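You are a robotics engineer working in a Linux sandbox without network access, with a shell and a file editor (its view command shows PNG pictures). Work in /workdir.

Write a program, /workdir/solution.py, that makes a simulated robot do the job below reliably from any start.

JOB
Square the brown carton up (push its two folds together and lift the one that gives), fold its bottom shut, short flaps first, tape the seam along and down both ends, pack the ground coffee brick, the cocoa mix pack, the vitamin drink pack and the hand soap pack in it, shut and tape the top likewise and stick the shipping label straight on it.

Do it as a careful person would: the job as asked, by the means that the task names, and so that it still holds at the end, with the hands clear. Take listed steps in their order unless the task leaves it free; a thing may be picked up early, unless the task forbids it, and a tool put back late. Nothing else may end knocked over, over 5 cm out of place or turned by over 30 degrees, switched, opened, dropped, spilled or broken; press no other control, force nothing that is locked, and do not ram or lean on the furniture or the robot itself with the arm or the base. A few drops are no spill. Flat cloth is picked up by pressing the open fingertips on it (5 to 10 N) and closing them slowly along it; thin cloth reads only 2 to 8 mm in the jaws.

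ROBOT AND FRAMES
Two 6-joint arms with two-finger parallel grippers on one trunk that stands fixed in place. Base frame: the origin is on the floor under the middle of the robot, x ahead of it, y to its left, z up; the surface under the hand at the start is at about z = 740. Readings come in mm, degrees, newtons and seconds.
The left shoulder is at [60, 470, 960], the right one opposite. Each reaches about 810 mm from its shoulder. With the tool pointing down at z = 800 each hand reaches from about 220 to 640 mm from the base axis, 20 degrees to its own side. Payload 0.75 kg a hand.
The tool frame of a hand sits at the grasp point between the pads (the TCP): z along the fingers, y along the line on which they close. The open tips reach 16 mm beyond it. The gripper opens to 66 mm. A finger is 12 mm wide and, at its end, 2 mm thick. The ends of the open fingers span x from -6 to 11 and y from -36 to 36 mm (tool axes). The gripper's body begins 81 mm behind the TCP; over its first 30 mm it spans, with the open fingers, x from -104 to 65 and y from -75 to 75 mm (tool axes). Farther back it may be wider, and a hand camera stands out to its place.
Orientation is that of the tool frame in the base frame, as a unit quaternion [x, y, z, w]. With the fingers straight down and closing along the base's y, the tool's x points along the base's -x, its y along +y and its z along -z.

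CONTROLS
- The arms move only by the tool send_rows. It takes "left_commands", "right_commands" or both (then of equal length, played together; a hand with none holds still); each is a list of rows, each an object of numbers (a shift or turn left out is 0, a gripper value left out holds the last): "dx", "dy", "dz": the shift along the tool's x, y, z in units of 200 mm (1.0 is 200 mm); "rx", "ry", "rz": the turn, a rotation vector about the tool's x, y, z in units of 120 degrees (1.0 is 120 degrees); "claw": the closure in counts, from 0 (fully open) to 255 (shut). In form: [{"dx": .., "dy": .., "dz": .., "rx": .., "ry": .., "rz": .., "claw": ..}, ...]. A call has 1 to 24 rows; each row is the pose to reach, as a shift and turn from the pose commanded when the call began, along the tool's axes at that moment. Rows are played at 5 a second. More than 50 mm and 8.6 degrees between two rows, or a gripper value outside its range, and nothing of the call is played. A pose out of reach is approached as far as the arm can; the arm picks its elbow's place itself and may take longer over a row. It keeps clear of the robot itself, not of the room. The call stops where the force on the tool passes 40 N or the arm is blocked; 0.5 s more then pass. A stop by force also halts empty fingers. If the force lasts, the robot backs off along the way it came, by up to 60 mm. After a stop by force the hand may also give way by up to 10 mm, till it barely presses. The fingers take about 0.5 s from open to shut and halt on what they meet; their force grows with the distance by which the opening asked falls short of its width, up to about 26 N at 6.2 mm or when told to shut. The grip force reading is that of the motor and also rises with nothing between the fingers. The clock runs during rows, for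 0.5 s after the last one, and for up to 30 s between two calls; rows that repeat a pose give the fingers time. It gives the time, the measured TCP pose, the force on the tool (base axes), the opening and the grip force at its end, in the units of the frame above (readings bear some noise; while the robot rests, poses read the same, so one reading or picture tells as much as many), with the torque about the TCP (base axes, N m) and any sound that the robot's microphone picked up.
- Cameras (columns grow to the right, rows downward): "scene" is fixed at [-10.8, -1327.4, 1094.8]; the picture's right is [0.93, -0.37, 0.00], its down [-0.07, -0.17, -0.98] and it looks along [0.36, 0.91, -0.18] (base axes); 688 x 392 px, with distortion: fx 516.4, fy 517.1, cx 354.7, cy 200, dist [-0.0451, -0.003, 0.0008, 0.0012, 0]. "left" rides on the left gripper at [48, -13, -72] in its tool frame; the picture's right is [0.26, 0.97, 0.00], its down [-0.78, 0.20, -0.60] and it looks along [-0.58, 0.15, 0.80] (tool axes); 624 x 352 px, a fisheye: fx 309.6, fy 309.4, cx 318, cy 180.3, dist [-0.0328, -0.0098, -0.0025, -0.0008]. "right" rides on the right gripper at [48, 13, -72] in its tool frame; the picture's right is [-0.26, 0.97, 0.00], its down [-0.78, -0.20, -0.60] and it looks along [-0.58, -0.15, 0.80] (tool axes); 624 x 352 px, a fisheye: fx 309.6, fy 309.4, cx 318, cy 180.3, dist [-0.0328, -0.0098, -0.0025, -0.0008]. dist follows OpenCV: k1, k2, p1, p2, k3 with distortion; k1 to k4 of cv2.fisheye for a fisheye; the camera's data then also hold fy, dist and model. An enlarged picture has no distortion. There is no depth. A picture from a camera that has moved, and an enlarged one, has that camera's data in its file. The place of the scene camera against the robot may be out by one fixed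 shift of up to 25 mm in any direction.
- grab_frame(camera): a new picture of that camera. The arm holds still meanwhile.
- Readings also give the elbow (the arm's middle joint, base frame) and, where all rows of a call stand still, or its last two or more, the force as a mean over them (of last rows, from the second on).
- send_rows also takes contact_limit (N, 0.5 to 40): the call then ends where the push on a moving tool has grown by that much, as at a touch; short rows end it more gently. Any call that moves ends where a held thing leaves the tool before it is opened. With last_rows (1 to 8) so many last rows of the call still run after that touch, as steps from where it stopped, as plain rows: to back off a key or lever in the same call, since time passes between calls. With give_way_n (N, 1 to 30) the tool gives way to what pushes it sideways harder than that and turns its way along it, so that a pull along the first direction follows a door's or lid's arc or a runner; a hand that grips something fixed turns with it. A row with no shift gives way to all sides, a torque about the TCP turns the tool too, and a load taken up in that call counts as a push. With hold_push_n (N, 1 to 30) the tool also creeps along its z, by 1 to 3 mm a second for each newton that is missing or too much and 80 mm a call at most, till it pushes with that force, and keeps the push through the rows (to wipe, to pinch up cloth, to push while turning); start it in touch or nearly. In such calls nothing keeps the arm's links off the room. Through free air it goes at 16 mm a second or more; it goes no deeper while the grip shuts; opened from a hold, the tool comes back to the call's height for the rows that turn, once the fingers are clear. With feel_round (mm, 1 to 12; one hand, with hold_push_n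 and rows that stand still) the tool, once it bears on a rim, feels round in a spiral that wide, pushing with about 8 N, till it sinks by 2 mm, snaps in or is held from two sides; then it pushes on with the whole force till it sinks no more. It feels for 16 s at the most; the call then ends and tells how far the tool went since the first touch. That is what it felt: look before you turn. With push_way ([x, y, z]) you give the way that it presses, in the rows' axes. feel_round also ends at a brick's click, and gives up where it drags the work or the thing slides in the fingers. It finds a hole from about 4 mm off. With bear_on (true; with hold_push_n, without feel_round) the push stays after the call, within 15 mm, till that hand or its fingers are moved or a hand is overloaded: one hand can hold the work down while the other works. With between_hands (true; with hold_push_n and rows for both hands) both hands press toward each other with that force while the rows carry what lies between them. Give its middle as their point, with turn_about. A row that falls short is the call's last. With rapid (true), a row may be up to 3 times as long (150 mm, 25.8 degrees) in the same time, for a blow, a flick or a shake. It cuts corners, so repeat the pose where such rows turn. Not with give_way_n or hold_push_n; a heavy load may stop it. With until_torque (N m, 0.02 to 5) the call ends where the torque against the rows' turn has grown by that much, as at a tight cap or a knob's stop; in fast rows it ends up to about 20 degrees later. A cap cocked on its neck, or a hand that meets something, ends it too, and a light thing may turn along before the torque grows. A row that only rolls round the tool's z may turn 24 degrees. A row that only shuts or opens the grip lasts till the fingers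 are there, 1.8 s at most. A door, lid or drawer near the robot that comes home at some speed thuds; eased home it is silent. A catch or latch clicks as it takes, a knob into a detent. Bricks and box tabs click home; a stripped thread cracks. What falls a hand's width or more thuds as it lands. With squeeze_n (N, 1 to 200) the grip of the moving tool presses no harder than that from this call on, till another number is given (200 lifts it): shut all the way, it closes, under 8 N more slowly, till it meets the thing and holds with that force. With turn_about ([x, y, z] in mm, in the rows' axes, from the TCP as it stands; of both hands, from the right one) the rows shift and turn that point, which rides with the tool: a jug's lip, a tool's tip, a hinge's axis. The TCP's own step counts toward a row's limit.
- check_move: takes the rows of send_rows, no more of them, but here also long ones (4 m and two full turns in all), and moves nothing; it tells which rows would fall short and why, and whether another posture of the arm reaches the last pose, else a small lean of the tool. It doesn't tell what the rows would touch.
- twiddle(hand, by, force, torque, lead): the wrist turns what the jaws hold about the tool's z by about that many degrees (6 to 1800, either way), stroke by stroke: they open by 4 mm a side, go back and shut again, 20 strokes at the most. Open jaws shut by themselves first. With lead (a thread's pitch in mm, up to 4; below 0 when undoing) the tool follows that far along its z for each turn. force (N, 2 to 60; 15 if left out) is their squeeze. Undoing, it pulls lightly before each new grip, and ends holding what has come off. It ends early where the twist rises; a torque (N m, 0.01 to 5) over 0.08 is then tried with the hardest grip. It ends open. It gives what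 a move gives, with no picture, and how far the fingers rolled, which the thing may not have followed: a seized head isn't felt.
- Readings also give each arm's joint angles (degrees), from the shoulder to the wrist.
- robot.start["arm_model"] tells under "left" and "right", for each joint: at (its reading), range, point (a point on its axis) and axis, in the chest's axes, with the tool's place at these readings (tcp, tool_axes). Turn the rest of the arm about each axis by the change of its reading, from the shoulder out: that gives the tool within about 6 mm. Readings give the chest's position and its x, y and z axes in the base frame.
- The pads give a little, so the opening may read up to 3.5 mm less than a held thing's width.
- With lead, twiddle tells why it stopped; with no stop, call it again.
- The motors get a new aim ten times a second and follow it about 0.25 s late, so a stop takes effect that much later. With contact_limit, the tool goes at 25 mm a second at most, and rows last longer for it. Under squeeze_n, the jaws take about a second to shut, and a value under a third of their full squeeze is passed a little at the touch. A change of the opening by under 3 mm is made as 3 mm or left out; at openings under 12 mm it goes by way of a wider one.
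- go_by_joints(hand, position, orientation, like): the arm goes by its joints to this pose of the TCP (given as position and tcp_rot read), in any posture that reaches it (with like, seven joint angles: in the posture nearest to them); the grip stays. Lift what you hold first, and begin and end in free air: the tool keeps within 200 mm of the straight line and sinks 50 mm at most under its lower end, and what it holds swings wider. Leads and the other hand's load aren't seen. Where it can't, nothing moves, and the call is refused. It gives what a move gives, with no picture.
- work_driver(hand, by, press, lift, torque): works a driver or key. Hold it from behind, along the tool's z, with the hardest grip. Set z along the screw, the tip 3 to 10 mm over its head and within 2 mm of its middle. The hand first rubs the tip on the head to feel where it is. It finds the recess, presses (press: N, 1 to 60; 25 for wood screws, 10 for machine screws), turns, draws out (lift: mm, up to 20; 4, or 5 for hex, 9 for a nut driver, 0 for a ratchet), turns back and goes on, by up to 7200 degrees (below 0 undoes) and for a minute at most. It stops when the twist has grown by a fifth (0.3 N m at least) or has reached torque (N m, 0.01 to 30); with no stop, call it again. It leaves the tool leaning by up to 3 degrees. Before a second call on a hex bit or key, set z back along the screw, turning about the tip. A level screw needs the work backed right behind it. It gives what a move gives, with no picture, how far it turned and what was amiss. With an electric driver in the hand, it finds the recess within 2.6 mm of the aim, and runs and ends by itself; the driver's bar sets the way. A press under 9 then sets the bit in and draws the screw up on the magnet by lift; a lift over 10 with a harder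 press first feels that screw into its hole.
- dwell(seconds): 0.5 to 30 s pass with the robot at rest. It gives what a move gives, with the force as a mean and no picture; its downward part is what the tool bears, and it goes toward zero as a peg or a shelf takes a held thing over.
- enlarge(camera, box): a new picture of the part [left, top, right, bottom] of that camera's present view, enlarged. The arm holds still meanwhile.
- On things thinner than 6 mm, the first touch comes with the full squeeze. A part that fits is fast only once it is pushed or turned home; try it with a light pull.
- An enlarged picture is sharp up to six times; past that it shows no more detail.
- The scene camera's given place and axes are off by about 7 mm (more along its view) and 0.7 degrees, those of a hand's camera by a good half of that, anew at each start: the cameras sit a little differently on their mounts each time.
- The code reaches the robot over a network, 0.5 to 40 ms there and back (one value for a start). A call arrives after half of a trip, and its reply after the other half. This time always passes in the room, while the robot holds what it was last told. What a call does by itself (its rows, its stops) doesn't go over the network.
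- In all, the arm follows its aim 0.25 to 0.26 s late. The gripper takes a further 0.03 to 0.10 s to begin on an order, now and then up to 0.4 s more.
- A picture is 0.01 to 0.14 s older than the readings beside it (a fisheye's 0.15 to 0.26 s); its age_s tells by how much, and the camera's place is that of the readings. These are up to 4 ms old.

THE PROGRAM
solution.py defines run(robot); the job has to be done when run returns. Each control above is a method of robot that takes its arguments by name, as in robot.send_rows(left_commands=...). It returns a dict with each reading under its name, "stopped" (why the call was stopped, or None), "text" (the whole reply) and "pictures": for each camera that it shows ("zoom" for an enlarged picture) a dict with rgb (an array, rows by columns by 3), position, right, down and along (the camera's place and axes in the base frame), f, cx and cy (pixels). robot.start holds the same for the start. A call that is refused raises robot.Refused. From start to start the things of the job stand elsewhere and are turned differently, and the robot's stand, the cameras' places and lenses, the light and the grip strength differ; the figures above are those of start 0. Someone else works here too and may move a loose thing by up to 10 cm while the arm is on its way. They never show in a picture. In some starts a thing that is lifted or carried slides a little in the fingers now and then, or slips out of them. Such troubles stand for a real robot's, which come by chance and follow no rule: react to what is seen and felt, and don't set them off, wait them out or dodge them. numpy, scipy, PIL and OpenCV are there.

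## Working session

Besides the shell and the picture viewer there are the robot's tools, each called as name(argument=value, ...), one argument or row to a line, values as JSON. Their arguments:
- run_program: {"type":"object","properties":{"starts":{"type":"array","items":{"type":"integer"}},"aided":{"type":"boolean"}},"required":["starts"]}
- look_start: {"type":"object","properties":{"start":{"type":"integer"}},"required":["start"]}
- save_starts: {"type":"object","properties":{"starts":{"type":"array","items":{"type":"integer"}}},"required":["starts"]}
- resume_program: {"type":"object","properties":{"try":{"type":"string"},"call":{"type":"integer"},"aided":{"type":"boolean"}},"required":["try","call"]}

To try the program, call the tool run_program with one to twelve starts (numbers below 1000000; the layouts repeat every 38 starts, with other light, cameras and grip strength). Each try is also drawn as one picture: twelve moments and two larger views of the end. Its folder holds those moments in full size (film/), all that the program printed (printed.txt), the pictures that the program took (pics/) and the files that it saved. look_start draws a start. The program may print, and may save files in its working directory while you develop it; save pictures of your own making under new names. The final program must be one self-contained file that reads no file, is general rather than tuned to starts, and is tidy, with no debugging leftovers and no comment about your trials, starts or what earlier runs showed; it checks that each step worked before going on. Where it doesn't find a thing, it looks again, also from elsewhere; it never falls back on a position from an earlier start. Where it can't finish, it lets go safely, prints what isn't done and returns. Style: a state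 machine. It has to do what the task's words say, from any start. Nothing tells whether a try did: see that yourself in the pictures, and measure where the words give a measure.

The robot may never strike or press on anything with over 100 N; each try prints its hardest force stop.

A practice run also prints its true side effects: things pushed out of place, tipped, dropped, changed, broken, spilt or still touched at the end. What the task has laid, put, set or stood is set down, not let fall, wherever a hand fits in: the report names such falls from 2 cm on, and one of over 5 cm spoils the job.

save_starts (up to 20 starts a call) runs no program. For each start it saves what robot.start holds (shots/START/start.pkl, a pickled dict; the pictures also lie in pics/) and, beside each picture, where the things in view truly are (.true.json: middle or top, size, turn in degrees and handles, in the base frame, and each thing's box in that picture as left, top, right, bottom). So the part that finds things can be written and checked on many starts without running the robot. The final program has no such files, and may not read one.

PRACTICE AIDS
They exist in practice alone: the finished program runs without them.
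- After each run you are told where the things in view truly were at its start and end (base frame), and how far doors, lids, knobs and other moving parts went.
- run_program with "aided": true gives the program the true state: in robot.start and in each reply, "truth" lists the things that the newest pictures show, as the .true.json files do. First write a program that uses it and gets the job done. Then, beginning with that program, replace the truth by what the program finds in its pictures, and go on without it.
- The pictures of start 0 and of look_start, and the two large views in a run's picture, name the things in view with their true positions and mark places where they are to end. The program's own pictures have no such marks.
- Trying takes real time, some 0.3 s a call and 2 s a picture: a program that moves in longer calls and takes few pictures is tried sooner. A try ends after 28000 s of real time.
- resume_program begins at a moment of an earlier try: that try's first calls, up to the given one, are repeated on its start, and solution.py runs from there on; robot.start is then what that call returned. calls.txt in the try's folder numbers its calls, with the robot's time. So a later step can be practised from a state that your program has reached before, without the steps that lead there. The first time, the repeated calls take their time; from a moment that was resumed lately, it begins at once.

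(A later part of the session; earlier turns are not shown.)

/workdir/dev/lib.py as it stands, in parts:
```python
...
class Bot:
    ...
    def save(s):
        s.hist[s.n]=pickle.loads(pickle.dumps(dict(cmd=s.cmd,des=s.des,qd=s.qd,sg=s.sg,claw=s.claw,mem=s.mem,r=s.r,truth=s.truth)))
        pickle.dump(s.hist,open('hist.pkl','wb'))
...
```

run_program(
  starts=[131,136,28,29,30,31,32,33,34,35,36,37],
  aided=false,
)

```text
start 131: the program ran to its end; ended at 1760 s after 1071 calls; force stops 2, the hardest at 40 N; side effects: none; picture: runs/143_start131/film.png
truly, at the start (base frame, mm): brown carton middle [404.0, -144.0, 742.0], turned -105.0 degrees; ground coffee brick middle [481.0, 189.0, 760.0], turned -108.0 degrees; brown carton inside top [361.0, -133.0, 818.0], turned -105.0 degrees; cocoa mix pack middle [291.0, 173.0, 758.0], turned 89.0 degrees; vitamin drink pack middle [412.0, 71.0, 755.0], turned 70.0 degrees; hand soap pack middle [387.0, 225.0, 755.0], turned -101.0 degrees; shipping label middle [611.0, 62.0, 815.0], turned -56.0 degrees; brown carton left wall middle [413.0, -110.0, 748.0], turned to 2.0 degrees (shut 90.0, open 0.0); brown carton left bottom flap middle [331.0, -89.0, 748.0], turned to 0.0 degrees (shut 90.0, open 0.0); brown carton front bottom flap middle [318.0, -122.0, 742.0], turned to 0.0 degrees (shut 90.0, open 0.0); brown carton back wall middle [366.0, -289.0, 751.0], turned to 178.0 degrees (shut 90.0, open 0.0); brown carton left top flap middle [495.0, -132.0, 748.0], turned to 0.0 degrees (shut 90.0, open 0.0); brown carton front top flap middle [490.0, -167.0, 742.0], turned to 0.0 degrees (shut 90.0, open 0.0); brown carton back bottom flap middle [280.0, -266.0, 751.0], turned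 to 0.0 degrees (shut 90.0, open 0.0); brown carton back top flap middle [452.0, -312.0, 751.0], turned to 0.0 degrees (shut 90.0, open 0.0); brown carton right bottom flap middle [275.0, -301.0, 744.0], turned to -0.0 degrees (shut 90.0, open 0.0)
truly, at the end (base frame, mm): brown carton middle [398.0, -88.0, 792.0], turned -21.0 degrees; shipping label middle [497.0, 111.0, 740.0], turned 122.0 degrees; brown carton back top flap middle [362.0, -198.0, 843.0], turned to 90.1 degrees (shut 90.0, open 0.0); brown carton right top flap middle [442.0, -188.0, 839.0], turned to 90.0 degrees (shut 90.0, open 0.0); brown carton back wall middle [348.0, -233.0, 792.0], turned to 92.2 degrees (shut 90.0, open 0.0); brown carton right wall middle [478.0, -201.0, 792.0], turned to 87.8 degrees (shut 90.0, open 0.0); brown carton front top flap middle [385.0, -123.0, 843.0], turned to 90.3 degrees (shut 90.0, open 0.0); red tape gun middle [507.0, -564.0, 769.0], turned 35.0 degrees; brown carton left top flap middle [305.0, -133.0, 839.0], turned to 90.0 degrees (shut 90.0, open 0.0); brown carton left wall middle [269.0, -120.0, 792.0], turned to 87.8 degrees (shut 90.0, open 0.0)
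truly, parts that move: brown carton left wall turns from 90 (shut) to 0 (open) degrees: 2 at the start, 2 to 135 on the way, 87.8 at the end; brown carton left bottom flap turns from 90 (shut) to 0 (open) degrees: 0 at the start, 0 to 126.3 on the way, 89.7 at the end; brown carton front bottom flap turns from 90 (shut) to 0 (open) degrees: 0 at the start, -54.1 to 90.3 on the way, 90 at the end; brown carton back wall turns from 90 (shut) to 0 (open) degrees: 178 at the start, 45 to 178 on the way, 92.2 at the end; brown carton left top flap turns from 90 (shut) to 0 (open) degrees: 0 at the start, 0 to 135.8 on the way, 90 at the end; brown carton front top flap turns from 90 (shut) to 0 (open) degrees: 0 at the start, -71.7 to 90.3 on the way, 90.3 at the end; brown carton back bottom flap turns from 90 (shut) to 0 (open) degrees: 0 at the start, -53.3 to 90.7 on the way, 90 at the end; brown carton back top flap turns from 90 (shut) to 0 (open) degrees: 0 at the start, -73.3 to 90.6 on the way, 90.1 at the end
FETCH_GUN: stopped in row 1 (right hand): the force on the tool passed its limit at 40 N (the readings are from after the stop); the commanded pose is now the measured one
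RECOVER: stopped in row 3 (right hand): the force on the tool passed its limit at 40 N (the readings are from after the stop); the commanded pose is now the measured one
FETCH_LABEL: the left arm cannot reach [ 633. -111.  937.]
FETCH_LABEL: the left arm cannot reach [639. -71. 937.]
FETCH_LABEL: the left arm cannot reach [701. -40. 937.]
FETCH_LABEL: the left arm cannot reach [700. -40. 937.]
FETCH_LABEL: the left arm cannot reach [701. -40. 937.]
Not done: sticking the label on

start 136: the program ran to its end; ended at 1417 s after 811 calls; force stops 0; side effects: none; picture: runs/143_start136/film.png
truly, at the start (base frame, mm): brown carton middle [485.0, -254.0, 742.0], turned -126.0 degrees; ground coffee brick middle [327.0, -13.0, 760.0], turned -175.0 degrees; brown carton inside top [448.0, -228.0, 818.0], turned -126.0 degrees; cocoa mix pack middle [318.0, 172.0, 758.0], turned -57.0 degrees; vitamin drink pack middle [454.0, -31.0, 755.0], turned 74.0 degrees; hand soap pack middle [434.0, 157.0, 755.0], turned 77.0 degrees; shipping label middle [551.0, 14.0, 815.0], turned -83.0 degrees; brown carton back wall middle [397.0, -376.0, 751.0], turned to 178.0 degrees (shut 90.0, open 0.0); brown carton back bottom flap middle [325.0, -324.0, 751.0], turned to 0.0 degrees (shut 90.0, open 0.0); brown carton left wall middle [505.0, -226.0, 748.0], turned to 2.0 degrees (shut 90.0, open 0.0); brown carton front bottom flap middle [413.0, -202.0, 742.0], turned to 0.0 degrees (shut 90.0, open 0.0); brown carton left bottom flap middle [436.0, -176.0, 748.0], turned to 0.0 degrees (shut 90.0, open 0.0); brown carton back top flap middle [469.0, -428.0, 751.0], turned to 0.0 degrees (shut 90.0, open 0.0); brown carton right bottom flap middle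 [307.0, -354.0, 744.0], turned to -0.0 degrees (shut 90.0, open 0.0); brown carton front top flap middle [556.0, -306.0, 742.0], turned to 0.0 degrees (shut 90.0, open 0.0); brown carton left top flap middle [574.0, -276.0, 748.0], turned to 0.0 degrees (shut 90.0, open 0.0)
truly, at the end (base frame, mm): brown carton middle [407.0, -95.0, 792.0], turned -17.0 degrees; shipping label middle [396.0, -131.0, 845.0], turned -107.0 degrees; brown carton back top flap middle [379.0, -207.0, 843.0], turned to 89.9 degrees (shut 90.0, open 0.0); brown carton right top flap middle [457.0, -192.0, 839.0], turned to 90.0 degrees (shut 90.0, open 0.0); brown carton back wall middle [367.0, -243.0, 792.0], turned to 92.4 degrees (shut 90.0, open 0.0); brown carton right wall middle [494.0, -202.0, 792.0], turned to 87.6 degrees (shut 90.0, open 0.0); brown carton front top flap middle [396.0, -131.0, 843.0], turned to 90.3 degrees (shut 90.0, open 0.0); brown carton left top flap middle [317.0, -146.0, 839.0], turned to 90.0 degrees (shut 90.0, open 0.0); red tape gun middle [527.0, -611.0, 769.0], turned -4.0 degrees; brown carton left wall middle [280.0, -136.0, 792.0], turned to 87.6 degrees (shut 90.0, open 0.0); brown carton front bottom flap middle [396.0, -131.0, 742.0], turned to 90.0 degrees (shut 90.0, open 0.0)
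truly, parts that move: brown carton back wall turns from 90 (shut) to 0 (open) degrees: 178 at the start, 45 to 178 on the way, 92.4 at the end; brown carton back bottom flap turns from 90 (shut) to 0 (open) degrees: 0 at the start, -67.1 to 90.7 on the way, 90 at the end; brown carton left wall turns from 90 (shut) to 0 (open) degrees: 2 at the start, 2 to 135 on the way, 87.6 at the end; brown carton front bottom flap turns from 90 (shut) to 0 (open) degrees: 0 at the start, -67.6 to 90.3 on the way, 90 at the end; brown carton left bottom flap turns from 90 (shut) to 0 (open) degrees: 0 at the start, 0 to 134 on the way, 89.7 at the end; brown carton back top flap turns from 90 (shut) to 0 (open) degrees: 0 at the start, -64.4 to 90.5 on the way, 89.9 at the end; brown carton right bottom flap turns from 90 (shut) to 0 (open) degrees: -0 at the start, -0 to 137.6 on the way, 89.7 at the end; brown carton front top flap turns from 90 (shut) to 0 (open) degrees: 0 at the start, -63.7 to 90.3 on the way, 90.3 at the end
The job is done.

start 28: the program ran to its end; ended at 1364 s after 783 calls; force stops 0; side effects: none; picture: runs/143_start28/film.png
truly, at the start (base frame, mm): brown carton middle [505.0, -140.0, 742.0], turned -88.0 degrees; ground coffee brick middle [376.0, 32.0, 760.0], turned -178.0 degrees; brown carton inside top [460.0, -142.0, 818.0], turned -88.0 degrees; cocoa mix pack middle [427.0, 187.0, 758.0], turned -31.0 degrees; vitamin drink pack middle [537.0, 69.0, 755.0], turned -92.0 degrees; hand soap pack middle [597.0, 252.0, 755.0], turned 152.0 degrees; shipping label middle [632.0, 91.0, 815.0], turned -105.0 degrees; brown carton left bottom flap middle [419.0, -109.0, 748.0], turned to 0.0 degrees (shut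 90.0, open 0.0); brown carton front bottom flap middle [416.0, -144.0, 742.0], turned to 0.0 degrees (shut 90.0, open 0.0); brown carton left wall middle [503.0, -105.0, 748.0], turned to 2.0 degrees (shut 90.0, open 0.0); brown carton back bottom flap middle [422.0, -294.0, 751.0], turned to 0.0 degrees (shut 90.0, open 0.0); brown carton back wall middle [511.0, -290.0, 751.0], turned to 178.0 degrees (shut 90.0, open 0.0); brown carton right bottom flap middle [427.0, -329.0, 744.0], turned to -0.0 degrees (shut 90.0, open 0.0); brown carton left top flap middle [588.0, -102.0, 748.0], turned to 0.0 degrees (shut 90.0, open 0.0); brown carton front top flap middle [594.0, -137.0, 742.0], turned to 0.0 degrees (shut 90.0, open 0.0); brown carton right wall middle [512.0, -326.0, 744.0], turned to 2.0 degrees (shut 90.0, open 0.0)
truly, at the end (base frame, mm): brown carton middle [402.0, 8.0, 792.0], turned -16.0 degrees; brown carton inside top [381.0, -66.0, 748.0], turned -16.0 degrees; shipping label middle [393.0, -29.0, 845.0], turned -106.0 degrees; red tape gun middle [510.0, -534.0, 769.0], turned 16.0 degrees; brown carton back top flap middle [376.0, -105.0, 843.0], turned to 89.8 degrees (shut 90.0, open 0.0); brown carton back wall middle [365.0, -142.0, 792.0], turned to 92.4 degrees (shut 90.0, open 0.0); brown carton right top flap middle [454.0, -89.0, 839.0], turned to 90.0 degrees (shut 90.0, open 0.0); brown carton right wall middle [491.0, -98.0, 792.0], turned to 87.6 degrees (shut 90.0, open 0.0); brown carton front top flap middle [392.0, -29.0, 843.0], turned to 90.3 degrees (shut 90.0, open 0.0); brown carton left top flap middle [313.0, -45.0, 839.0], turned to 90.0 degrees (shut 90.0, open 0.0); brown carton back bottom flap middle [376.0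, -105.0, 742.0], turned to 90.0 degrees (shut 90.0, open 0.0)
truly, parts that move: brown carton left bottom flap turns from 90 (shut) to 0 (open) degrees: 0 at the start, 0 to 132.6 on the way, 89.7 at the end; brown carton front bottom flap turns from 90 (shut) to 0 (open) degrees: 0 at the start, -53.9 to 90.3 on the way, 90 at the end; brown carton left wall turns from 90 (shut) to 0 (open) degrees: 2 at the start, 2 to 135 on the way, 87.6 at the end; brown carton back bottom flap turns from 90 (shut) to 0 (open) degrees: 0 at the start, -52.9 to 90.6 on the way, 90 at the end; brown carton back wall turns from 90 (shut) to 0 (open) degrees: 178 at the start, 45 to 178 on the way, 92.4 at the end; brown carton right bottom flap turns from 90 (shut) to 0 (open) degrees: -0 at the start, -0 to 127.4 on the way, 89.7 at the end; brown carton left top flap turns from 90 (shut) to 0 (open) degrees: 0 at the start, 0 to 128.9 on the way, 90 at the end; brown carton front top flap turns from 90 (shut) to 0 (open) degrees: 0 at the start, -57.4 to 90.3 on the way, 90.3 at the end
The job is done.

start 29: the program ran to its end; ended at 1426 s after 843 calls; force stops 0; side effects: none; picture: runs/143_start29/film.png
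truly, at the start (base frame, mm): brown carton middle [443.0, -222.0, 742.0], turned -114.0 degrees; ground coffee brick middle [295.0, 12.0, 760.0], turned -103.0 degrees; brown carton inside top [402.0, -203.0, 818.0], turned -114.0 degrees; cocoa mix pack middle [378.0, 177.0, 758.0], turned 135.0 degrees; vitamin drink pack middle [404.0, -1.0, 755.0], turned -103.0 degrees; hand soap pack middle [572.0, 186.0, 755.0], turned -147.0 degrees; shipping label middle [538.0, 65.0, 815.0], turned -104.0 degrees; brown carton left bottom flap middle [380.0, -155.0, 748.0], turned to 0.0 degrees (shut 90.0, open 0.0); brown carton front bottom flap middle [362.0, -185.0, 742.0], turned to 0.0 degrees (shut 90.0, open 0.0); brown carton back bottom flap middle [300.0, -322.0, 751.0], turned to 0.0 degrees (shut 90.0, open 0.0); brown carton left wall middle [457.0, -190.0, 748.0], turned to 2.0 degrees (shut 90.0, open 0.0); brown carton back wall middle [381.0, -358.0, 751.0], turned to 178.0 degrees (shut 90.0, open 0.0); label feeder middle [563.0, 59.0, 777.0], turned -104.0 degrees; brown carton left top flap middle [534.0, -224.0, 748.0], turned to 0.0 degrees (shut 90.0, open 0.0); brown carton front top flap middle [524.0, -258.0, 742.0], turned to 0.0 degrees (shut 90.0, open 0.0); brown carton back top flap middle [462.0, -395.0, 751.0], turned to 0.0 degrees (shut 90.0, open 0.0)
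truly, at the end (base frame, mm): brown carton middle [387.0, 13.0, 792.0], turned -17.0 degrees; shipping label middle [378.0, -23.0, 846.0], turned -106.0 degrees; brown carton back top flap middle [360.0, -99.0, 843.0], turned to 90.0 degrees (shut 90.0, open 0.0); red tape gun middle [460.0, -620.0, 769.0], turned 23.0 degrees; brown carton right top flap middle [438.0, -84.0, 839.0], turned to 90.0 degrees (shut 90.0, open 0.0); brown carton back wall middle [349.0, -136.0, 792.0], turned to 92.4 degrees (shut 90.0, open 0.0); brown carton right wall middle [475.0, -94.0, 792.0], turned to 87.6 degrees (shut 90.0, open 0.0); brown carton front top flap middle [376.0, -24.0, 843.0], turned to 90.3 degrees (shut 90.0, open 0.0); brown carton left top flap middle [298.0, -39.0, 839.0], turned to 90.0 degrees (shut 90.0, open 0.0)
truly, parts that move: brown carton left bottom flap turns from 90 (shut) to 0 (open) degrees: 0 at the start, 0 to 132.7 on the way, 89.7 at the end; brown carton front bottom flap turns from 90 (shut) to 0 (open) degrees: 0 at the start, -65.1 to 90.3 on the way, 90 at the end; brown carton back bottom flap turns from 90 (shut) to 0 (open) degrees: 0 at the start, -65.4 to 90.7 on the way, 90 at the end; brown carton left wall turns from 90 (shut) to 0 (open) degrees: 2 at the start, 2 to 135 on the way, 87.6 at the end; brown carton back wall turns from 90 (shut) to 0 (open) degrees: 178 at the start, 45 to 178 on the way, 92.4 at the end; brown carton left top flap turns from 90 (shut) to 0 (open) degrees: 0 at the start, 0 to 130.3 on the way, 90 at the end; brown carton front top flap turns from 90 (shut) to 0 (open) degrees: 0 at the start, -67.5 to 90.3 on the way, 90.3 at the end; brown carton back top flap turns from 90 (shut) to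 0 (open) degrees: 0 at the start, -68.5 to 90.6 on the way, 90 at the end
The job is done.

start 30: the program ran to its end; ended at 1327 s after 752 calls; force stops 0; side effects: none; picture: runs/143_start30/film.png
truly, at the start (base frame, mm): brown carton middle [453.0, -79.0, 742.0], turned -88.0 degrees; ground coffee brick middle [328.0, 131.0, 760.0], turned 7.0 degrees; brown carton inside top [409.0, -81.0, 818.0], turned -88.0 degrees; cocoa mix pack middle [367.0, 311.0, 758.0], turned -96.0 degrees; vitamin drink pack middle [480.0, 194.0, 755.0], turned -112.0 degrees; hand soap pack middle [461.0, 315.0, 755.0], turned -77.0 degrees; shipping label middle [598.0, 148.0, 815.0], turned -106.0 degrees; brown carton left bottom flap middle [367.0, -47.0, 748.0], turned to 0.0 degrees (shut 90.0, open 0.0); brown carton front bottom flap middle [365.0, -82.0, 742.0], turned to 0.0 degrees (shut 90.0, open 0.0); brown carton left wall middle [452.0, -44.0, 748.0], turned to 2.0 degrees (shut 90.0, open 0.0); brown carton back bottom flap middle [369.0, -232.0, 751.0], turned to 0.0 degrees (shut 90.0, open 0.0); brown carton right bottom flap middle [374.0, -267.0, 744.0], turned to -0.0 degrees (shut 90.0, open 0.0); brown carton back wall middle [458.0, -229.0, 751.0], turned to 178.0 degrees (shut 90.0, open 0.0); brown carton left top flap middle [537.0, -41.0, 748.0], turned to 0.0 degrees (shut 90.0, open 0.0); brown carton front top flap middle [542.0, -76.0, 742.0], turned to 0.0 degrees (shut 90.0, open 0.0); brown carton right wall middle [459.0, -264.0, 744.0], turned to 2.0 degrees (shut 90.0, open 0.0)
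truly, at the end (base frame, mm): brown carton middle [394.0, 7.0, 792.0], turned -17.0 degrees; brown carton inside top [373.0, -67.0, 748.0], turned -17.0 degrees; shipping label middle [384.0, -29.0, 845.0], turned -106.0 degrees; red tape gun middle [439.0, -411.0, 769.0], turned 25.0 degrees; brown carton back top flap middle [367.0, -105.0, 843.0], turned to 89.8 degrees (shut 90.0, open 0.0); brown carton back wall middle [356.0, -142.0, 792.0], turned to 92.4 degrees (shut 90.0, open 0.0); brown carton right top flap middle [446.0, -90.0, 839.0], turned to 90.0 degrees (shut 90.0, open 0.0); brown carton right wall middle [483.0, -99.0, 792.0], turned to 87.6 degrees (shut 90.0, open 0.0); brown carton front top flap middle [384.0, -30.0, 843.0], turned to 90.3 degrees (shut 90.0, open 0.0); brown carton left top flap middle [305.0, -45.0, 839.0], turned to 90.0 degrees (shut 90.0, open 0.0); brown carton back bottom flap middle [367.0, -105.0, 742.0], turned to 90.0 degrees (shut 90.0, open 0.0); label feeder middle [623.0, 140.0, 777.0], turned -106.0 degrees
truly, parts that move: brown carton left bottom flap turns from 90 (shut) to 0 (open) degrees: 0 at the start, 0 to 123.2 on the way, 89.7 at the end; brown carton front bottom flap turns from 90 (shut) to 0 (open) degrees: 0 at the start, -53.7 to 90.3 on the way, 90 at the end; brown carton left wall turns from 90 (shut) to 0 (open) degrees: 2 at the start, 2 to 135 on the way, 87.6 at the end; brown carton back bottom flap turns from 90 (shut) to 0 (open) degrees: 0 at the start, -54.3 to 90.3 on the way, 90 at the end; brown carton right bottom flap turns from 90 (shut) to 0 (open) degrees: -0 at the start, -0 to 127.3 on the way, 89.7 at the end; brown carton back wall turns from 90 (shut) to 0 (open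) degrees: 178 at the start, 45 to 178 on the way, 92.4 at the end; brown carton left top flap turns from 90 (shut) to 0 (open) degrees: 0 at the start, 0 to 129.1 on the way, 90 at the end; brown carton front top flap turns from 90 (shut) to 0 (open) degrees: 0 at the start, -67.7 to 90.3 on the way, 90.3 at the end
The job is done.

start 31: the program ran to its end; ended at 1440 s after 832 calls; force stops 0; side effects: none; picture: runs/143_start31/film.png
truly, at the start (base frame, mm): brown carton middle [464.0, -158.0, 742.0], turned -80.0 degrees; ground coffee brick middle [371.0, 34.0, 760.0], turned 7.0 degrees; brown carton inside top [420.0, -166.0, 818.0], turned -80.0 degrees; cocoa mix pack middle [415.0, 185.0, 758.0], turned 135.0 degrees; vitamin drink pack middle [510.0, 69.0, 755.0], turned -4.0 degrees; hand soap pack middle [629.0, 192.0, 755.0], turned -179.0 degrees; shipping label middle [621.0, 34.0, 815.0], turned -94.0 degrees; brown carton left bottom flap middle [375.0, -138.0, 748.0], turned to 0.0 degrees (shut 90.0, open 0.0); brown carton front bottom flap middle [377.0, -173.0, 742.0], turned to 0.0 degrees (shut 90.0, open 0.0); brown carton left wall middle [459.0, -124.0, 748.0], turned to 2.0 degrees (shut 90.0, open 0.0); brown carton back bottom flap middle [402.0, -321.0, 751.0], turned to 0.0 degrees (shut 90.0, open 0.0); label feeder middle [647.0, 32.0, 777.0], turned -94.0 degrees; brown carton right bottom flap middle [412.0, -355.0, 744.0], turned to -0.0 degrees (shut 90.0, open 0.0); brown carton back wall middle [490.0, -306.0, 751.0], turned to 178.0 degrees (shut 90.0, open 0.0); brown carton left top flap middle [542.0, -109.0, 748.0], turned to 0.0 degrees (shut 90.0, open 0.0); brown carton front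 top flap middle [552.0, -143.0, 742.0], turned to 0.0 degrees (shut 90.0, open 0.0)
truly, at the end (base frame, mm): brown carton middle [409.0, -24.0, 792.0], turned -18.0 degrees; brown carton inside top [385.0, -97.0, 748.0], turned -18.0 degrees; shipping label middle [399.0, -58.0, 845.0], turned -108.0 degrees; brown carton back top flap middle [379.0, -136.0, 843.0], turned to 89.9 degrees (shut 90.0, open 0.0); brown carton right top flap middle [457.0, -123.0, 839.0], turned to 90.0 degrees (shut 90.0, open 0.0); brown carton back wall middle [366.0, -172.0, 792.0], turned to 92.4 degrees (shut 90.0, open 0.0); brown carton right wall middle [494.0, -134.0, 792.0], turned to 87.6 degrees (shut 90.0, open 0.0); brown carton front top flap middle [397.0, -61.0, 843.0], turned to 90.3 degrees (shut 90.0, open 0.0); brown carton left top flap middle [318.0, -73.0, 839.0], turned to 90.0 degrees (shut 90.0, open 0.0); red tape gun middle [606.0, -599.0, 769.0], turned 2.0 degrees
truly, parts that move: brown carton left bottom flap turns from 90 (shut) to 0 (open) degrees: 0 at the start, 0 to 136.3 on the way, 89.7 at the end; brown carton front bottom flap turns from 90 (shut) to 0 (open) degrees: 0 at the start, -54 to 90.3 on the way, 90 at the end; brown carton left wall turns from 90 (shut) to 0 (open) degrees: 2 at the start, 2 to 135 on the way, 87.6 at the end; brown carton back bottom flap turns from 90 (shut) to 0 (open) degrees: 0 at the start, -54.1 to 90.7 on the way, 90 at the end; brown carton right bottom flap turns from 90 (shut) to 0 (open) degrees: -0 at the start, -0 to 132.7 on the way, 89.7 at the end; brown carton back wall turns from 90 (shut) to 0 (open) degrees: 178 at the start, 45 to 178 on the way, 92.4 at the end; brown carton left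 top flap turns from 90 (shut) to 0 (open) degrees: 0 at the start, 0 to 136.2 on the way, 90 at the end; brown carton front top flap turns from 90 (shut) to 0 (open) degrees: 0 at the start, -63.9 to 90.3 on the way, 90.3 at the end
PUT_GUN_BACK: stopped in row 9 (right hand): the held thing left the tool; the commanded pose is now the measured one
The job is done.

start 32: the program ran to its end; ended at 1638 s after 955 calls; force stops 0; side effects: none; picture: runs/143_start32/film.png
truly, at the start (base frame, mm): brown carton middle [470.0, -85.0, 742.0], turned -90.0 degrees; ground coffee brick middle [347.0, 95.0, 760.0], turned 175.0 degrees; brown carton inside top [425.0, -85.0, 818.0], turned -90.0 degrees; cocoa mix pack middle [391.0, 237.0, 758.0], turned -132.0 degrees; vitamin drink pack middle [495.0, 120.0, 755.0], turned -90.0 degrees; hand soap pack middle [545.0, 293.0, 755.0], turned 47.0 degrees; shipping label middle [595.0, 150.0, 815.0], turned -90.0 degrees; brown carton front bottom flap middle [381.0, -85.0, 742.0], turned to 0.0 degrees (shut 90.0, open 0.0); brown carton left bottom flap middle [385.0, -50.0, 748.0], turned to 0.0 degrees (shut 90.0, open 0.0); brown carton back bottom flap middle [381.0, -235.0, 751.0], turned to 0.0 degrees (shut 90.0, open 0.0); brown carton right bottom flap middle [385.0, -270.0, 744.0], turned to -0.0 degrees (shut 90.0, open 0.0); brown carton left wall middle [470.0, -50.0, 748.0], turned to 2.0 degrees (shut 90.0, open 0.0); brown carton back wall middle [470.0, -235.0, 751.0], turned to 178.0 degrees (shut 90.0, open 0.0); label feeder middle [621.0, 150.0, 777.0], turned -90.0 degrees; brown carton right wall middle [470.0, -270.0, 744.0], turned to 2.0 degrees (shut 90.0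, open 0.0); brown carton left top flap middle [555.0, -50.0, 748.0], turned to 0.0 degrees (shut 90.0, open 0.0)
truly, at the end (base frame, mm): brown carton middle [405.0, 9.0, 792.0], turned -16.0 degrees; brown carton inside top [384.0, -65.0, 748.0], turned -16.0 degrees; shipping label middle [396.0, -27.0, 845.0], turned -106.0 degrees; red tape gun middle [491.0, -475.0, 769.0], turned 10.0 degrees; brown carton back top flap middle [380.0, -104.0, 843.0], turned to 89.8 degrees (shut 90.0, open 0.0); brown carton back wall middle [369.0, -140.0, 792.0], turned to 92.4 degrees (shut 90.0, open 0.0); brown carton right top flap middle [458.0, -87.0, 839.0], turned to 90.0 degrees (shut 90.0, open 0.0); brown carton right wall middle [495.0, -96.0, 792.0], turned to 87.6 degrees (shut 90.0, open 0.0); brown carton front top flap middle [394.0, -28.0, 843.0], turned to 90.3 degrees (shut 90.0, open 0.0); brown carton left top flap middle [316.0, -45.0, 839.0], turned to 90.0 degrees (shut 90.0, open 0.0); brown carton back bottom flap middle [380.0, -104.0, 742.0], turned to 90.0 degrees (shut 90.0, open 0.0); label feeder middle [621.0, 150.0, 777.0], turned -90.0 degrees
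truly, parts that move: brown carton front bottom flap turns from 90 (shut) to 0 (open) degrees: 0 at the start, -54.1 to 90.3 on the way, 90 at the end; brown carton left bottom flap turns from 90 (shut) to 0 (open) degrees: 0 at the start, 0 to 134.9 on the way, 89.7 at the end; brown carton back bottom flap turns from 90 (shut) to 0 (open) degrees: 0 at the start, -53.8 to 90.7 on the way, 90 at the end; brown carton right bottom flap turns from 90 (shut) to 0 (open) degrees: -0 at the start, -0 to 134.2 on the way, 89.7 at the end; brown carton left wall turns from 90 (shut) to 0 (open) degrees: 2 at the start, 2 to 135 on the way, 87.6 at the end; brown carton back wall turns from 90 (shut) to 0 (open) degrees: 178 at the start, 45 to 178 on the way, 92.4 at the end; brown carton right wall turns from 90 (shut) to 0 (open) degrees: 2 at the start, 2 to 135 on the way, 87.6 at the end; brown carton left top flap turns from 90 (shut) to 0 (open) degrees: 0 at the start, 0 to 128.1 on the way, 90 at the end
PUT_GUN_BACK: stopped in row 1 (right hand): the held thing left the tool; the commanded pose is now the measured one
FETCH_PACK: stopped in row 6 (left hand): the held thing left the tool; the commanded pose is now the measured one
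The job is done.

start 33: the program ran to its end; ended at 1589 s after 933 calls; force stops 0; side effects: none; picture: runs/143_start33/film.png
truly, at the start (base frame, mm): brown carton middle [461.0, -291.0, 742.0], turned -61.0 degrees; ground coffee brick middle [317.0, -47.0, 760.0], turned -47.0 degrees; brown carton inside top [422.0, -312.0, 818.0], turned -61.0 degrees; cocoa mix pack middle [344.0, 53.0, 758.0], turned 5.0 degrees; vitamin drink pack middle [542.0, 125.0, 755.0], turned -114.0 degrees; hand soap pack middle [320.0, 158.0, 755.0], turned 165.0 degrees; shipping label middle [553.0, -19.0, 815.0], turned -94.0 degrees; brown carton left bottom flap middle [370.0, -301.0, 748.0], turned to 0.0 degrees (shut 90.0, open 0.0); brown carton front bottom flap middle [384.0, -334.0, 742.0], turned to 0.0 degrees (shut 90.0, open 0.0); brown carton left wall middle [444.0, -260.0, 748.0], turned to 2.0 degrees (shut 90.0, open 0.0); brown carton back bottom flap middle [456.0, -465.0, 751.0], turned to 0.0 degrees (shut 90.0, open 0.0); brown carton back wall middle [534.0, -422.0, 751.0], turned to 178.0 degrees (shut 90.0, open 0.0); brown carton left top flap middle [518.0, -219.0, 748.0], turned to 0.0 degrees (shut 90.0, open 0.0); brown carton front top flap middle [539.0, -247.0, 742.0], turned to 0.0 degrees (shut 90.0, open 0.0); brown carton right bottom flap middle [477.0, -494.0, 744.0], turned to -0.0 degrees (shut 90.0, open 0.0); brown carton right wall middle [551.0, -452.0, 744.0], turned to 2.0 degrees (shut 90.0, open 0.0)
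truly, at the end (base frame, mm): brown carton middle [401.0, -101.0, 792.0], turned -26.0 degrees; shipping label middle [386.0, -134.0, 845.0], turned -116.0 degrees; brown carton right top flap middle [435.0, -205.0, 839.0], turned to 90.0 degrees (shut 90.0, open 0.0); brown carton back top flap middle [355.0, -207.0, 843.0], turned to 90.0 degrees (shut 90.0, open 0.0); brown carton back wall middle [338.0, -242.0, 792.0], turned to 92.4 degrees (shut 90.0, open 0.0); brown carton right wall middle [470.0, -221.0, 792.0], turned to 87.6 degrees (shut 90.0, open 0.0); brown carton front top flap middle [384.0, -136.0, 843.0], turned to 90.3 degrees (shut 90.0, open 0.0); red tape gun middle [454.0, -653.0, 769.0], turned 24.0 degrees; brown carton left wall middle [269.0, -122.0, 792.0], turned to 87.6 degrees (shut 90.0, open 0.0); brown carton front bottom flap middle [384.0, -136.0, 742.0], turned to 90.0 degrees (shut 90.0, open 0.0)
truly, parts that move: brown carton left bottom flap turns from 90 (shut) to 0 (open) degrees: 0 at the start, 0 to 133.4 on the way, 89.7 at the end; brown carton front bottom flap turns from 90 (shut) to 0 (open) degrees: 0 at the start, -43.9 to 90.3 on the way, 90 at the end; brown carton left wall turns from 90 (shut) to 0 (open) degrees: 2 at the start, 2 to 135 on the way, 87.6 at the end; brown carton back bottom flap turns from 90 (shut) to 0 (open) degrees: 0 at the start, -44.4 to 90.8 on the way, 90 at the end; brown carton back wall turns from 90 (shut) to 0 (open) degrees: 178 at the start, 45 to 178 on the way, 92.4 at the end; brown carton left top flap turns from 90 (shut) to 0 (open) degrees: 0 at the start, 0 to 132.1 on the way, 90 at the end; brown carton front top flap turns from 90 (shut) to 0 (open) degrees: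 0 at the start, -57.7 to 90.3 on the way, 90.3 at the end; brown carton right bottom flap turns from 90 (shut) to 0 (open) degrees: -0 at the start, -0 to 133.3 on the way, 89.7 at the end
STOW_PACK: stopped in row 16 (left hand): the held thing left the tool; the commanded pose is now the measured one
TAPE_SEAM: stopped in row 6 (right hand): the held thing left the tool; the commanded pose is now the measured one
The job is done.

start 34: the program ran to its end; ended at 1361 s after 790 calls; force stops 0; side effects: none; picture: runs/143_start34/film.png
truly, at the start (base frame, mm): brown carton middle [428.0, -61.0, 742.0], turned -70.0 degrees; ground coffee brick middle [313.0, 170.0, 760.0], turned -164.0 degrees; brown carton inside top [386.0, -76.0, 818.0], turned -70.0 degrees; cocoa mix pack middle [461.0, 159.0, 758.0], turned -101.0 degrees; vitamin drink pack middle [338.0, 382.0, 755.0], turned -2.0 degrees; hand soap pack middle [509.0, 359.0, 755.0], turned -33.0 degrees; shipping label middle [566.0, 199.0, 815.0], turned -72.0 degrees; brown carton left bottom flap middle [336.0, -57.0, 748.0], turned to 0.0 degrees (shut 90.0, open 0.0); brown carton front bottom flap middle [344.0, -91.0, 742.0], turned to 0.0 degrees (shut 90.0, open 0.0); brown carton left wall middle [416.0, -28.0, 748.0], turned to 2.0 degrees (shut 90.0, open 0.0); brown carton left top flap middle [496.0, 1.0, 748.0], turned to 0.0 degrees (shut 90.0, open 0.0); brown carton back bottom flap middle [396.0, -232.0, 751.0], turned to 0.0 degrees (shut 90.0, open 0.0); brown carton front top flap middle [511.0, -30.0, 742.0], turned to 0.0 degrees (shut 90.0, open 0.0); label feeder middle [590.0, 207.0, 777.0], turned -72.0 degrees; brown carton back wall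 middle [479.0, -202.0, 751.0], turned to 178.0 degrees (shut 90.0, open 0.0); brown carton back top flap middle [563.0, -171.0, 751.0], turned to 0.0 degrees (shut 90.0, open 0.0)
truly, at the end (base frame, mm): brown carton middle [392.0, 14.0, 792.0], turned -16.0 degrees; brown carton inside top [371.0, -60.0, 748.0], turned -16.0 degrees; shipping label middle [384.0, -22.0, 845.0], turned -107.0 degrees; red tape gun middle [507.0, -451.0, 769.0], turned 19.0 degrees; brown carton back top flap middle [367.0, -99.0, 843.0], turned to 89.9 degrees (shut 90.0, open 0.0); brown carton back wall middle [356.0, -136.0, 792.0], turned to 92.5 degrees (shut 90.0, open 0.0); brown carton right top flap middle [445.0, -83.0, 839.0], turned to 90.0 degrees (shut 90.0, open 0.0); label feeder middle [590.0, 207.0, 777.0], turned -72.0 degrees; brown carton right wall middle [482.0, -92.0, 792.0], turned to 87.5 degrees (shut 90.0, open 0.0); brown carton front top flap middle [382.0, -23.0, 843.0], turned to 90.3 degrees (shut 90.0, open 0.0); brown carton left top flap middle [304.0, -39.0, 839.0], turned to 90.0 degrees (shut 90.0, open 0.0)
truly, parts that move: brown carton left bottom flap turns from 90 (shut) to 0 (open) degrees: 0 at the start, 0 to 132.9 on the way, 89.7 at the end; brown carton front bottom flap turns from 90 (shut) to 0 (open) degrees: 0 at the start, -66.7 to 90.3 on the way, 90 at the end; brown carton left wall turns from 90 (shut) to 0 (open) degrees: 2 at the start, 2 to 135 on the way, 87.5 at the end; brown carton left top flap turns from 90 (shut) to 0 (open) degrees: 0 at the start, 0 to 129.2 on the way, 90 at the end; brown carton back bottom flap turns from 90 (shut) to 0 (open) degrees: 0 at the start, -67.4 to 90.8 on the way, 90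 at the end; brown carton front top flap turns from 90 (shut) to 0 (open) degrees: 0 at the start, -67.9 to 90.3 on the way, 90.3 at the end; brown carton back wall turns from 90 (shut) to 0 (open) degrees: 178 at the start, 45 to 178 on the way, 92.5 at the end; brown carton back top flap turns from 90 (shut) to 0 (open) degrees: 0 at the start, -67.6 to 90.3 on the way, 89.9 at the end
The job is done.

start 35: the program ran to its end; ended at 995 s after 592 calls; force stops 0; side effects: none; picture: runs/143_start35/film.png
truly, at the start (base frame, mm): brown carton middle [455.0, -292.0, 742.0], turned -87.0 degrees; ground coffee brick middle [360.0, -83.0, 760.0], turned 84.0 degrees; brown carton inside top [410.0, -294.0, 818.0], turned -87.0 degrees; cocoa mix pack middle [321.0, 43.0, 758.0], turned 101.0 degrees; vitamin drink pack middle [511.0, 143.0, 755.0], turned -38.0 degrees; hand soap pack middle [484.0, -10.0, 755.0], turned -151.0 degrees; shipping label middle [660.0, -139.0, 815.0], turned -92.0 degrees; brown carton back bottom flap middle [374.0, -446.0, 751.0], turned to 0.0 degrees (shut 90.0, open 0.0); brown carton front bottom flap middle [366.0, -296.0, 742.0], turned to 0.0 degrees (shut 90.0, open 0.0); brown carton left bottom flap middle [368.0, -261.0, 748.0], turned to 0.0 degrees (shut 90.0, open 0.0); brown carton back wall middle [463.0, -442.0, 751.0], turned to 178.0 degrees (shut 90.0, open 0.0); brown carton left wall middle [453.0, -257.0, 748.0], turned to 2.0 degrees (shut 90.0, open 0.0); brown carton right bottom flap middle [380.0, -481.0, 744.0], turned to -0.0 degrees (shut 90.0, open 0.0); brown carton right wall middle [464.0, -477.0, 744.0], turned to 2.0 degrees (shut 90.0, open 0.0); brown carton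 back top flap middle [551.0, -437.0, 751.0], turned to 0.0 degrees (shut 90.0, open 0.0); brown carton front top flap middle [544.0, -287.0, 742.0], turned to 0.0 degrees (shut 90.0, open 0.0)
truly, at the end (base frame, mm): brown carton middle [401.0, 132.0, 792.0], turned -11.0 degrees; ground coffee brick middle [536.0, 142.0, 760.0], turned 150.0 degrees; brown carton inside top [387.0, 57.0, 748.0], turned -11.0 degrees; cocoa mix pack middle [648.0, 217.0, 758.0], turned -180.0 degrees; vitamin drink pack middle [531.0, 219.0, 755.0], turned 1.0 degrees; hand soap pack middle [422.0, 237.0, 755.0], turned -180.0 degrees; shipping label middle [660.0, -139.0, 815.0], turned -92.0 degrees; brown carton front top flap middle [405.0, 151.0, 876.0], turned to -29.7 degrees (shut 90.0, open 0.0); brown carton left top flap middle [280.0, 77.0, 877.0], turned to 0.0 degrees (shut 90.0, open 0.0); brown carton back top flap middle [375.0, -40.0, 876.0], turned to -31.8 degrees (shut 90.0, open 0.0); brown carton right top flap middle [500.0, 35.0, 877.0], turned to -0.0 degrees (shut 90.0, open 0.0); red tape gun middle [559.0, -654.0, 769.0], turned 1.0 degrees; brown carton front bottom flap middle [394.0, 95.0, 742.0], turned to 90.2 degrees (shut 90.0, open 0.0); brown carton left wall middle [280.0, 77.0, 792.0], turned to 87.4 degrees (shut 90.0, open 0.0)
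truly, parts that move: brown carton back bottom flap turns from 90 (shut) to 0 (open) degrees: 0 at the start, -54.5 to 90.7 on the way, 90 at the end; brown carton front bottom flap turns from 90 (shut) to 0 (open) degrees: 0 at the start, -58.6 to 90.3 on the way, 90.2 at the end; brown carton left bottom flap turns from 90 (shut) to 0 (open) degrees: 0 at the start, 0 to 132.7 on the way, 89.9 at the end; brown carton back wall turns from 90 (shut) to 0 (open) degrees: 178 at the start, 45 to 178 on the way, 92.6 at the end; brown carton left wall turns from 90 (shut) to 0 (open) degrees: 2 at the start, 2 to 135 on the way, 87.4 at the end; brown carton right bottom flap turns from 90 (shut) to 0 (open) degrees: -0 at the start, -0 to 133 on the way, 89.9 at the end; brown carton right wall turns from 90 (shut) to 0 (open) degrees: 2 at the start, 2 to 135 on the way, 87.4 at the end; brown carton back top flap turns from 90 (shut) to 0 (open) degrees: 0 at the start, -44.5 to 4.9 on the way, -31.8 at the end
FETCH_PACK: no hand can get at the ground coffee brick
FETCH_PACK: no hand can get at the ground coffee brick
FETCH_PACK: no hand can get at the ground coffee brick
FETCH_PACK: no hand can get at the ground coffee brick
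FETCH_PACK: no hand can get at the ground coffee brick
Not done: packing the ground coffee brick, packing the cocoa mix pack, packing the vitamin drink pack, packing the hand soap pack, taping the top, sticking the label on

start 36: the program ran to its end; ended at 1357 s after 781 calls; force stops 0; side effects: none; picture: runs/143_start36/film.png
truly, at the start (base frame, mm): brown carton middle [470.0, -103.0, 742.0], turned -106.0 degrees; ground coffee brick middle [323.0, 66.0, 760.0], turned 1.0 degrees; brown carton inside top [427.0, -91.0, 818.0], turned -106.0 degrees; cocoa mix pack middle [308.0, 188.0, 758.0], turned -141.0 degrees; vitamin drink pack middle [455.0, 165.0, 755.0], turned 102.0 degrees; hand soap pack middle [563.0, 270.0, 755.0], turned 40.0 degrees; shipping label middle [546.0, 97.0, 815.0], turned -83.0 degrees; brown carton back bottom flap middle [343.0, -223.0, 751.0], turned to 0.0 degrees (shut 90.0, open 0.0); brown carton front bottom flap middle [384.0, -79.0, 742.0], turned to 0.0 degrees (shut 90.0, open 0.0); brown carton left bottom flap middle [398.0, -46.0, 748.0], turned to 0.0 degrees (shut 90.0, open 0.0); brown carton back wall middle [428.0, -247.0, 751.0], turned to 178.0 degrees (shut 90.0, open 0.0); brown carton left wall middle [479.0, -69.0, 748.0], turned to 2.0 degrees (shut 90.0, open 0.0); brown carton back top flap middle [514.0, -272.0, 751.0], turned to 0.0 degrees (shut 90.0, open 0.0); brown carton front top flap middle [555.0, -128.0, 742.0], turned to 0.0 degrees (shut 90.0, open 0.0); brown carton left top flap middle [561.0, -93.0, 748.0], turned to 0.0 degrees (shut 90.0, open 0.0); label feeder middle [572.0, 100.0, 777.0], turned -83.0 degrees
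truly, at the end (base frame, mm): brown carton middle [404.0, -32.0, 792.0], turned -18.0 degrees; shipping label middle [394.0, -68.0, 845.0], turned -107.0 degrees; brown carton back top flap middle [374.0, -144.0, 843.0], turned to 89.9 degrees (shut 90.0, open 0.0); red tape gun middle [519.0, -508.0, 769.0], turned 8.0 degrees; brown carton right top flap middle [453.0, -130.0, 839.0], turned to 90.0 degrees (shut 90.0, open 0.0); brown carton back wall middle [362.0, -180.0, 792.0], turned to 92.3 degrees (shut 90.0, open 0.0); brown carton right wall middle [489.0, -141.0, 792.0], turned to 87.7 degrees (shut 90.0, open 0.0); brown carton front top flap middle [392.0, -69.0, 843.0], turned to 90.3 degrees (shut 90.0, open 0.0); brown carton left top flap middle [313.0, -83.0, 839.0], turned to 90.0 degrees (shut 90.0, open 0.0); label feeder middle [572.0, 100.0, 777.0], turned -83.0 degrees
truly, parts that move: brown carton back bottom flap turns from 90 (shut) to 0 (open) degrees: 0 at the start, -67.5 to 90.8 on the way, 90 at the end; brown carton front bottom flap turns from 90 (shut) to 0 (open) degrees: 0 at the start, -67.8 to 90.4 on the way, 90 at the end; brown carton left bottom flap turns from 90 (shut) to 0 (open) degrees: 0 at the start, 0 to 134.3 on the way, 89.7 at the end; brown carton back wall turns from 90 (shut) to 0 (open) degrees: 178 at the start, 45 to 178 on the way, 92.3 at the end; brown carton left wall turns from 90 (shut) to 0 (open) degrees: 2 at the start, 2 to 135.1 on the way, 87.7 at the end; brown carton back top flap turns from 90 (shut) to 0 (open) degrees: 0 at the start, -68.1 to 90.5 on the way, 89.9 at the end; brown carton front top flap turns from 90 (shut) to 0 (open) degrees: 0 at the start, -67.9 to 90.3 on the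 way, 90.3 at the end; brown carton left top flap turns from 90 (shut) to 0 (open) degrees: 0 at the start, 0 to 132 on the way, 90 at the end
The job is done.

start 37: the program ran to its end; ended at 1460 s after 843 calls; force stops 0; side effects: none; picture: runs/143_start37/film.png
truly, at the start (base frame, mm): brown carton middle [430.0, -132.0, 742.0], turned -116.0 degrees; ground coffee brick middle [317.0, 65.0, 760.0], turned 113.0 degrees; brown carton inside top [390.0, -113.0, 818.0], turned -116.0 degrees; cocoa mix pack middle [319.0, 208.0, 758.0], turned -130.0 degrees; vitamin drink pack middle [453.0, 57.0, 755.0], turned -106.0 degrees; hand soap pack middle [439.0, 167.0, 755.0], turned 147.0 degrees; shipping label middle [601.0, 77.0, 815.0], turned -106.0 degrees; brown carton back bottom flap middle [284.0, -228.0, 751.0], turned to 0.0 degrees (shut 90.0, open 0.0); brown carton front bottom flap middle [350.0, -93.0, 742.0], turned to 0.0 degrees (shut 90.0, open 0.0); brown carton back wall middle [364.0, -267.0, 751.0], turned to 178.0 degrees (shut 90.0, open 0.0); brown carton left bottom flap middle [369.0, -64.0, 748.0], turned to 0.0 degrees (shut 90.0, open 0.0); brown carton right bottom flap middle [272.0, -261.0, 744.0], turned to -0.0 degrees (shut 90.0, open 0.0); brown carton left wall middle [445.0, -101.0, 748.0], turned to 2.0 degrees (shut 90.0, open 0.0); brown carton back top flap middle [444.0, -306.0, 751.0], turned to 0.0 degrees (shut 90.0, open 0.0); brown carton front top flap middle [510.0, -171.0, 742.0], turned to 0.0 degrees (shut 90.0, open 0.0); brown carton left top flap middle [522.0, -138.0, 748.0], turned to 0.0 degrees (shut 90.0, open 0.0)
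truly, at the end (base frame, mm): brown carton middle [406.0, 5.0, 792.0], turned -17.0 degrees; brown carton inside top [383.0, -68.0, 748.0], turned -17.0 degrees; shipping label middle [398.0, -29.0, 845.0], turned -107.0 degrees; red tape gun middle [524.0, -499.0, 769.0], turned 11.0 degrees; brown carton back top flap middle [377.0, -106.0, 843.0], turned to 89.8 degrees (shut 90.0, open 0.0); brown carton back wall middle [366.0, -143.0, 792.0], turned to 92.3 degrees (shut 90.0, open 0.0); brown carton right top flap middle [456.0, -92.0, 839.0], turned to 90.0 degrees (shut 90.0, open 0.0); brown carton right wall middle [493.0, -102.0, 792.0], turned to 87.7 degrees (shut 90.0, open 0.0); brown carton front top flap middle [395.0, -31.0, 843.0], turned to 90.3 degrees (shut 90.0, open 0.0); brown carton left top flap middle [316.0, -45.0, 839.0], turned to 90.0 degrees (shut 90.0, open 0.0)
truly, parts that move: brown carton back bottom flap turns from 90 (shut) to 0 (open) degrees: 0 at the start, -54.2 to 90.7 on the way, 90 at the end; brown carton front bottom flap turns from 90 (shut) to 0 (open) degrees: 0 at the start, -54.7 to 90.3 on the way, 90 at the end; brown carton back wall turns from 90 (shut) to 0 (open) degrees: 178 at the start, 45 to 178 on the way, 92.3 at the end; brown carton left bottom flap turns from 90 (shut) to 0 (open) degrees: 0 at the start, 0 to 132.3 on the way, 89.7 at the end; brown carton right bottom flap turns from 90 (shut) to 0 (open) degrees: -0 at the start, -0 to 131 on the way, 89.7 at the end; brown carton left wall turns from 90 (shut) to 0 (open) degrees: 2 at the start, 2 to 135 on the way, 87.7 at the end; brown carton back top flap turns from 90 (shut) to 0 (open) degrees: 0 at the start, -64.1 to 90.4 on the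 way, 89.8 at the end; brown carton front top flap turns from 90 (shut) to 0 (open) degrees: 0 at the start, -63.5 to 90.3 on the way, 90.3 at the end
The job is done.
```

```bash
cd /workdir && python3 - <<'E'
from PIL import Image, ImageDraw
import glob
S=[28,29,30,31,32,33,34,36,37]
im=Image.new('RGB',(3*600,3*340))
for i,s in enumerate(S):
    f=sorted(glob.glob(f'runs/143_start{s}/film/*'))[-1]; a=Image.open(f).convert('RGB'); 
    a=a.resize((600,340)); ImageDraw.Draw(a).text((4,4),str(s),fill=(0,255,0)); im.paste(a,((i%3)*600,(i//3)*340))
print(Image.open(f).size); im.save('pics/ends.png')
E
for s in 28 33; do ls runs/143_start$s/pics/*_right.png | tail -22 | xargs -n1 basename | tr '\n' ' '; echo; done
```

```text
(640, 400)
653_right.png 656_right.png 681_right.png 684_right.png 688_right.png 691_right.png 698_right.png 701_right.png 708_right.png 760_right.png 768_right.png 771_right.png 774_right.png 777_right.png 780_right.png 783_right.png 786_right.png 789_right.png 806_right.png 834_right.png 837_right.png 840_right.png 
820_right.png 823_right.png 826_right.png 829_right.png 835_right.png 838_right.png 846_right.png 898_right.png 906_right.png 909_right.png 912_right.png 915_right.png 919_right.png 922_right.png 925_right.png 928_right.png 942_right.png 945_right.png 959_right.png 987_right.png 990_right.png 993_right.png 
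```

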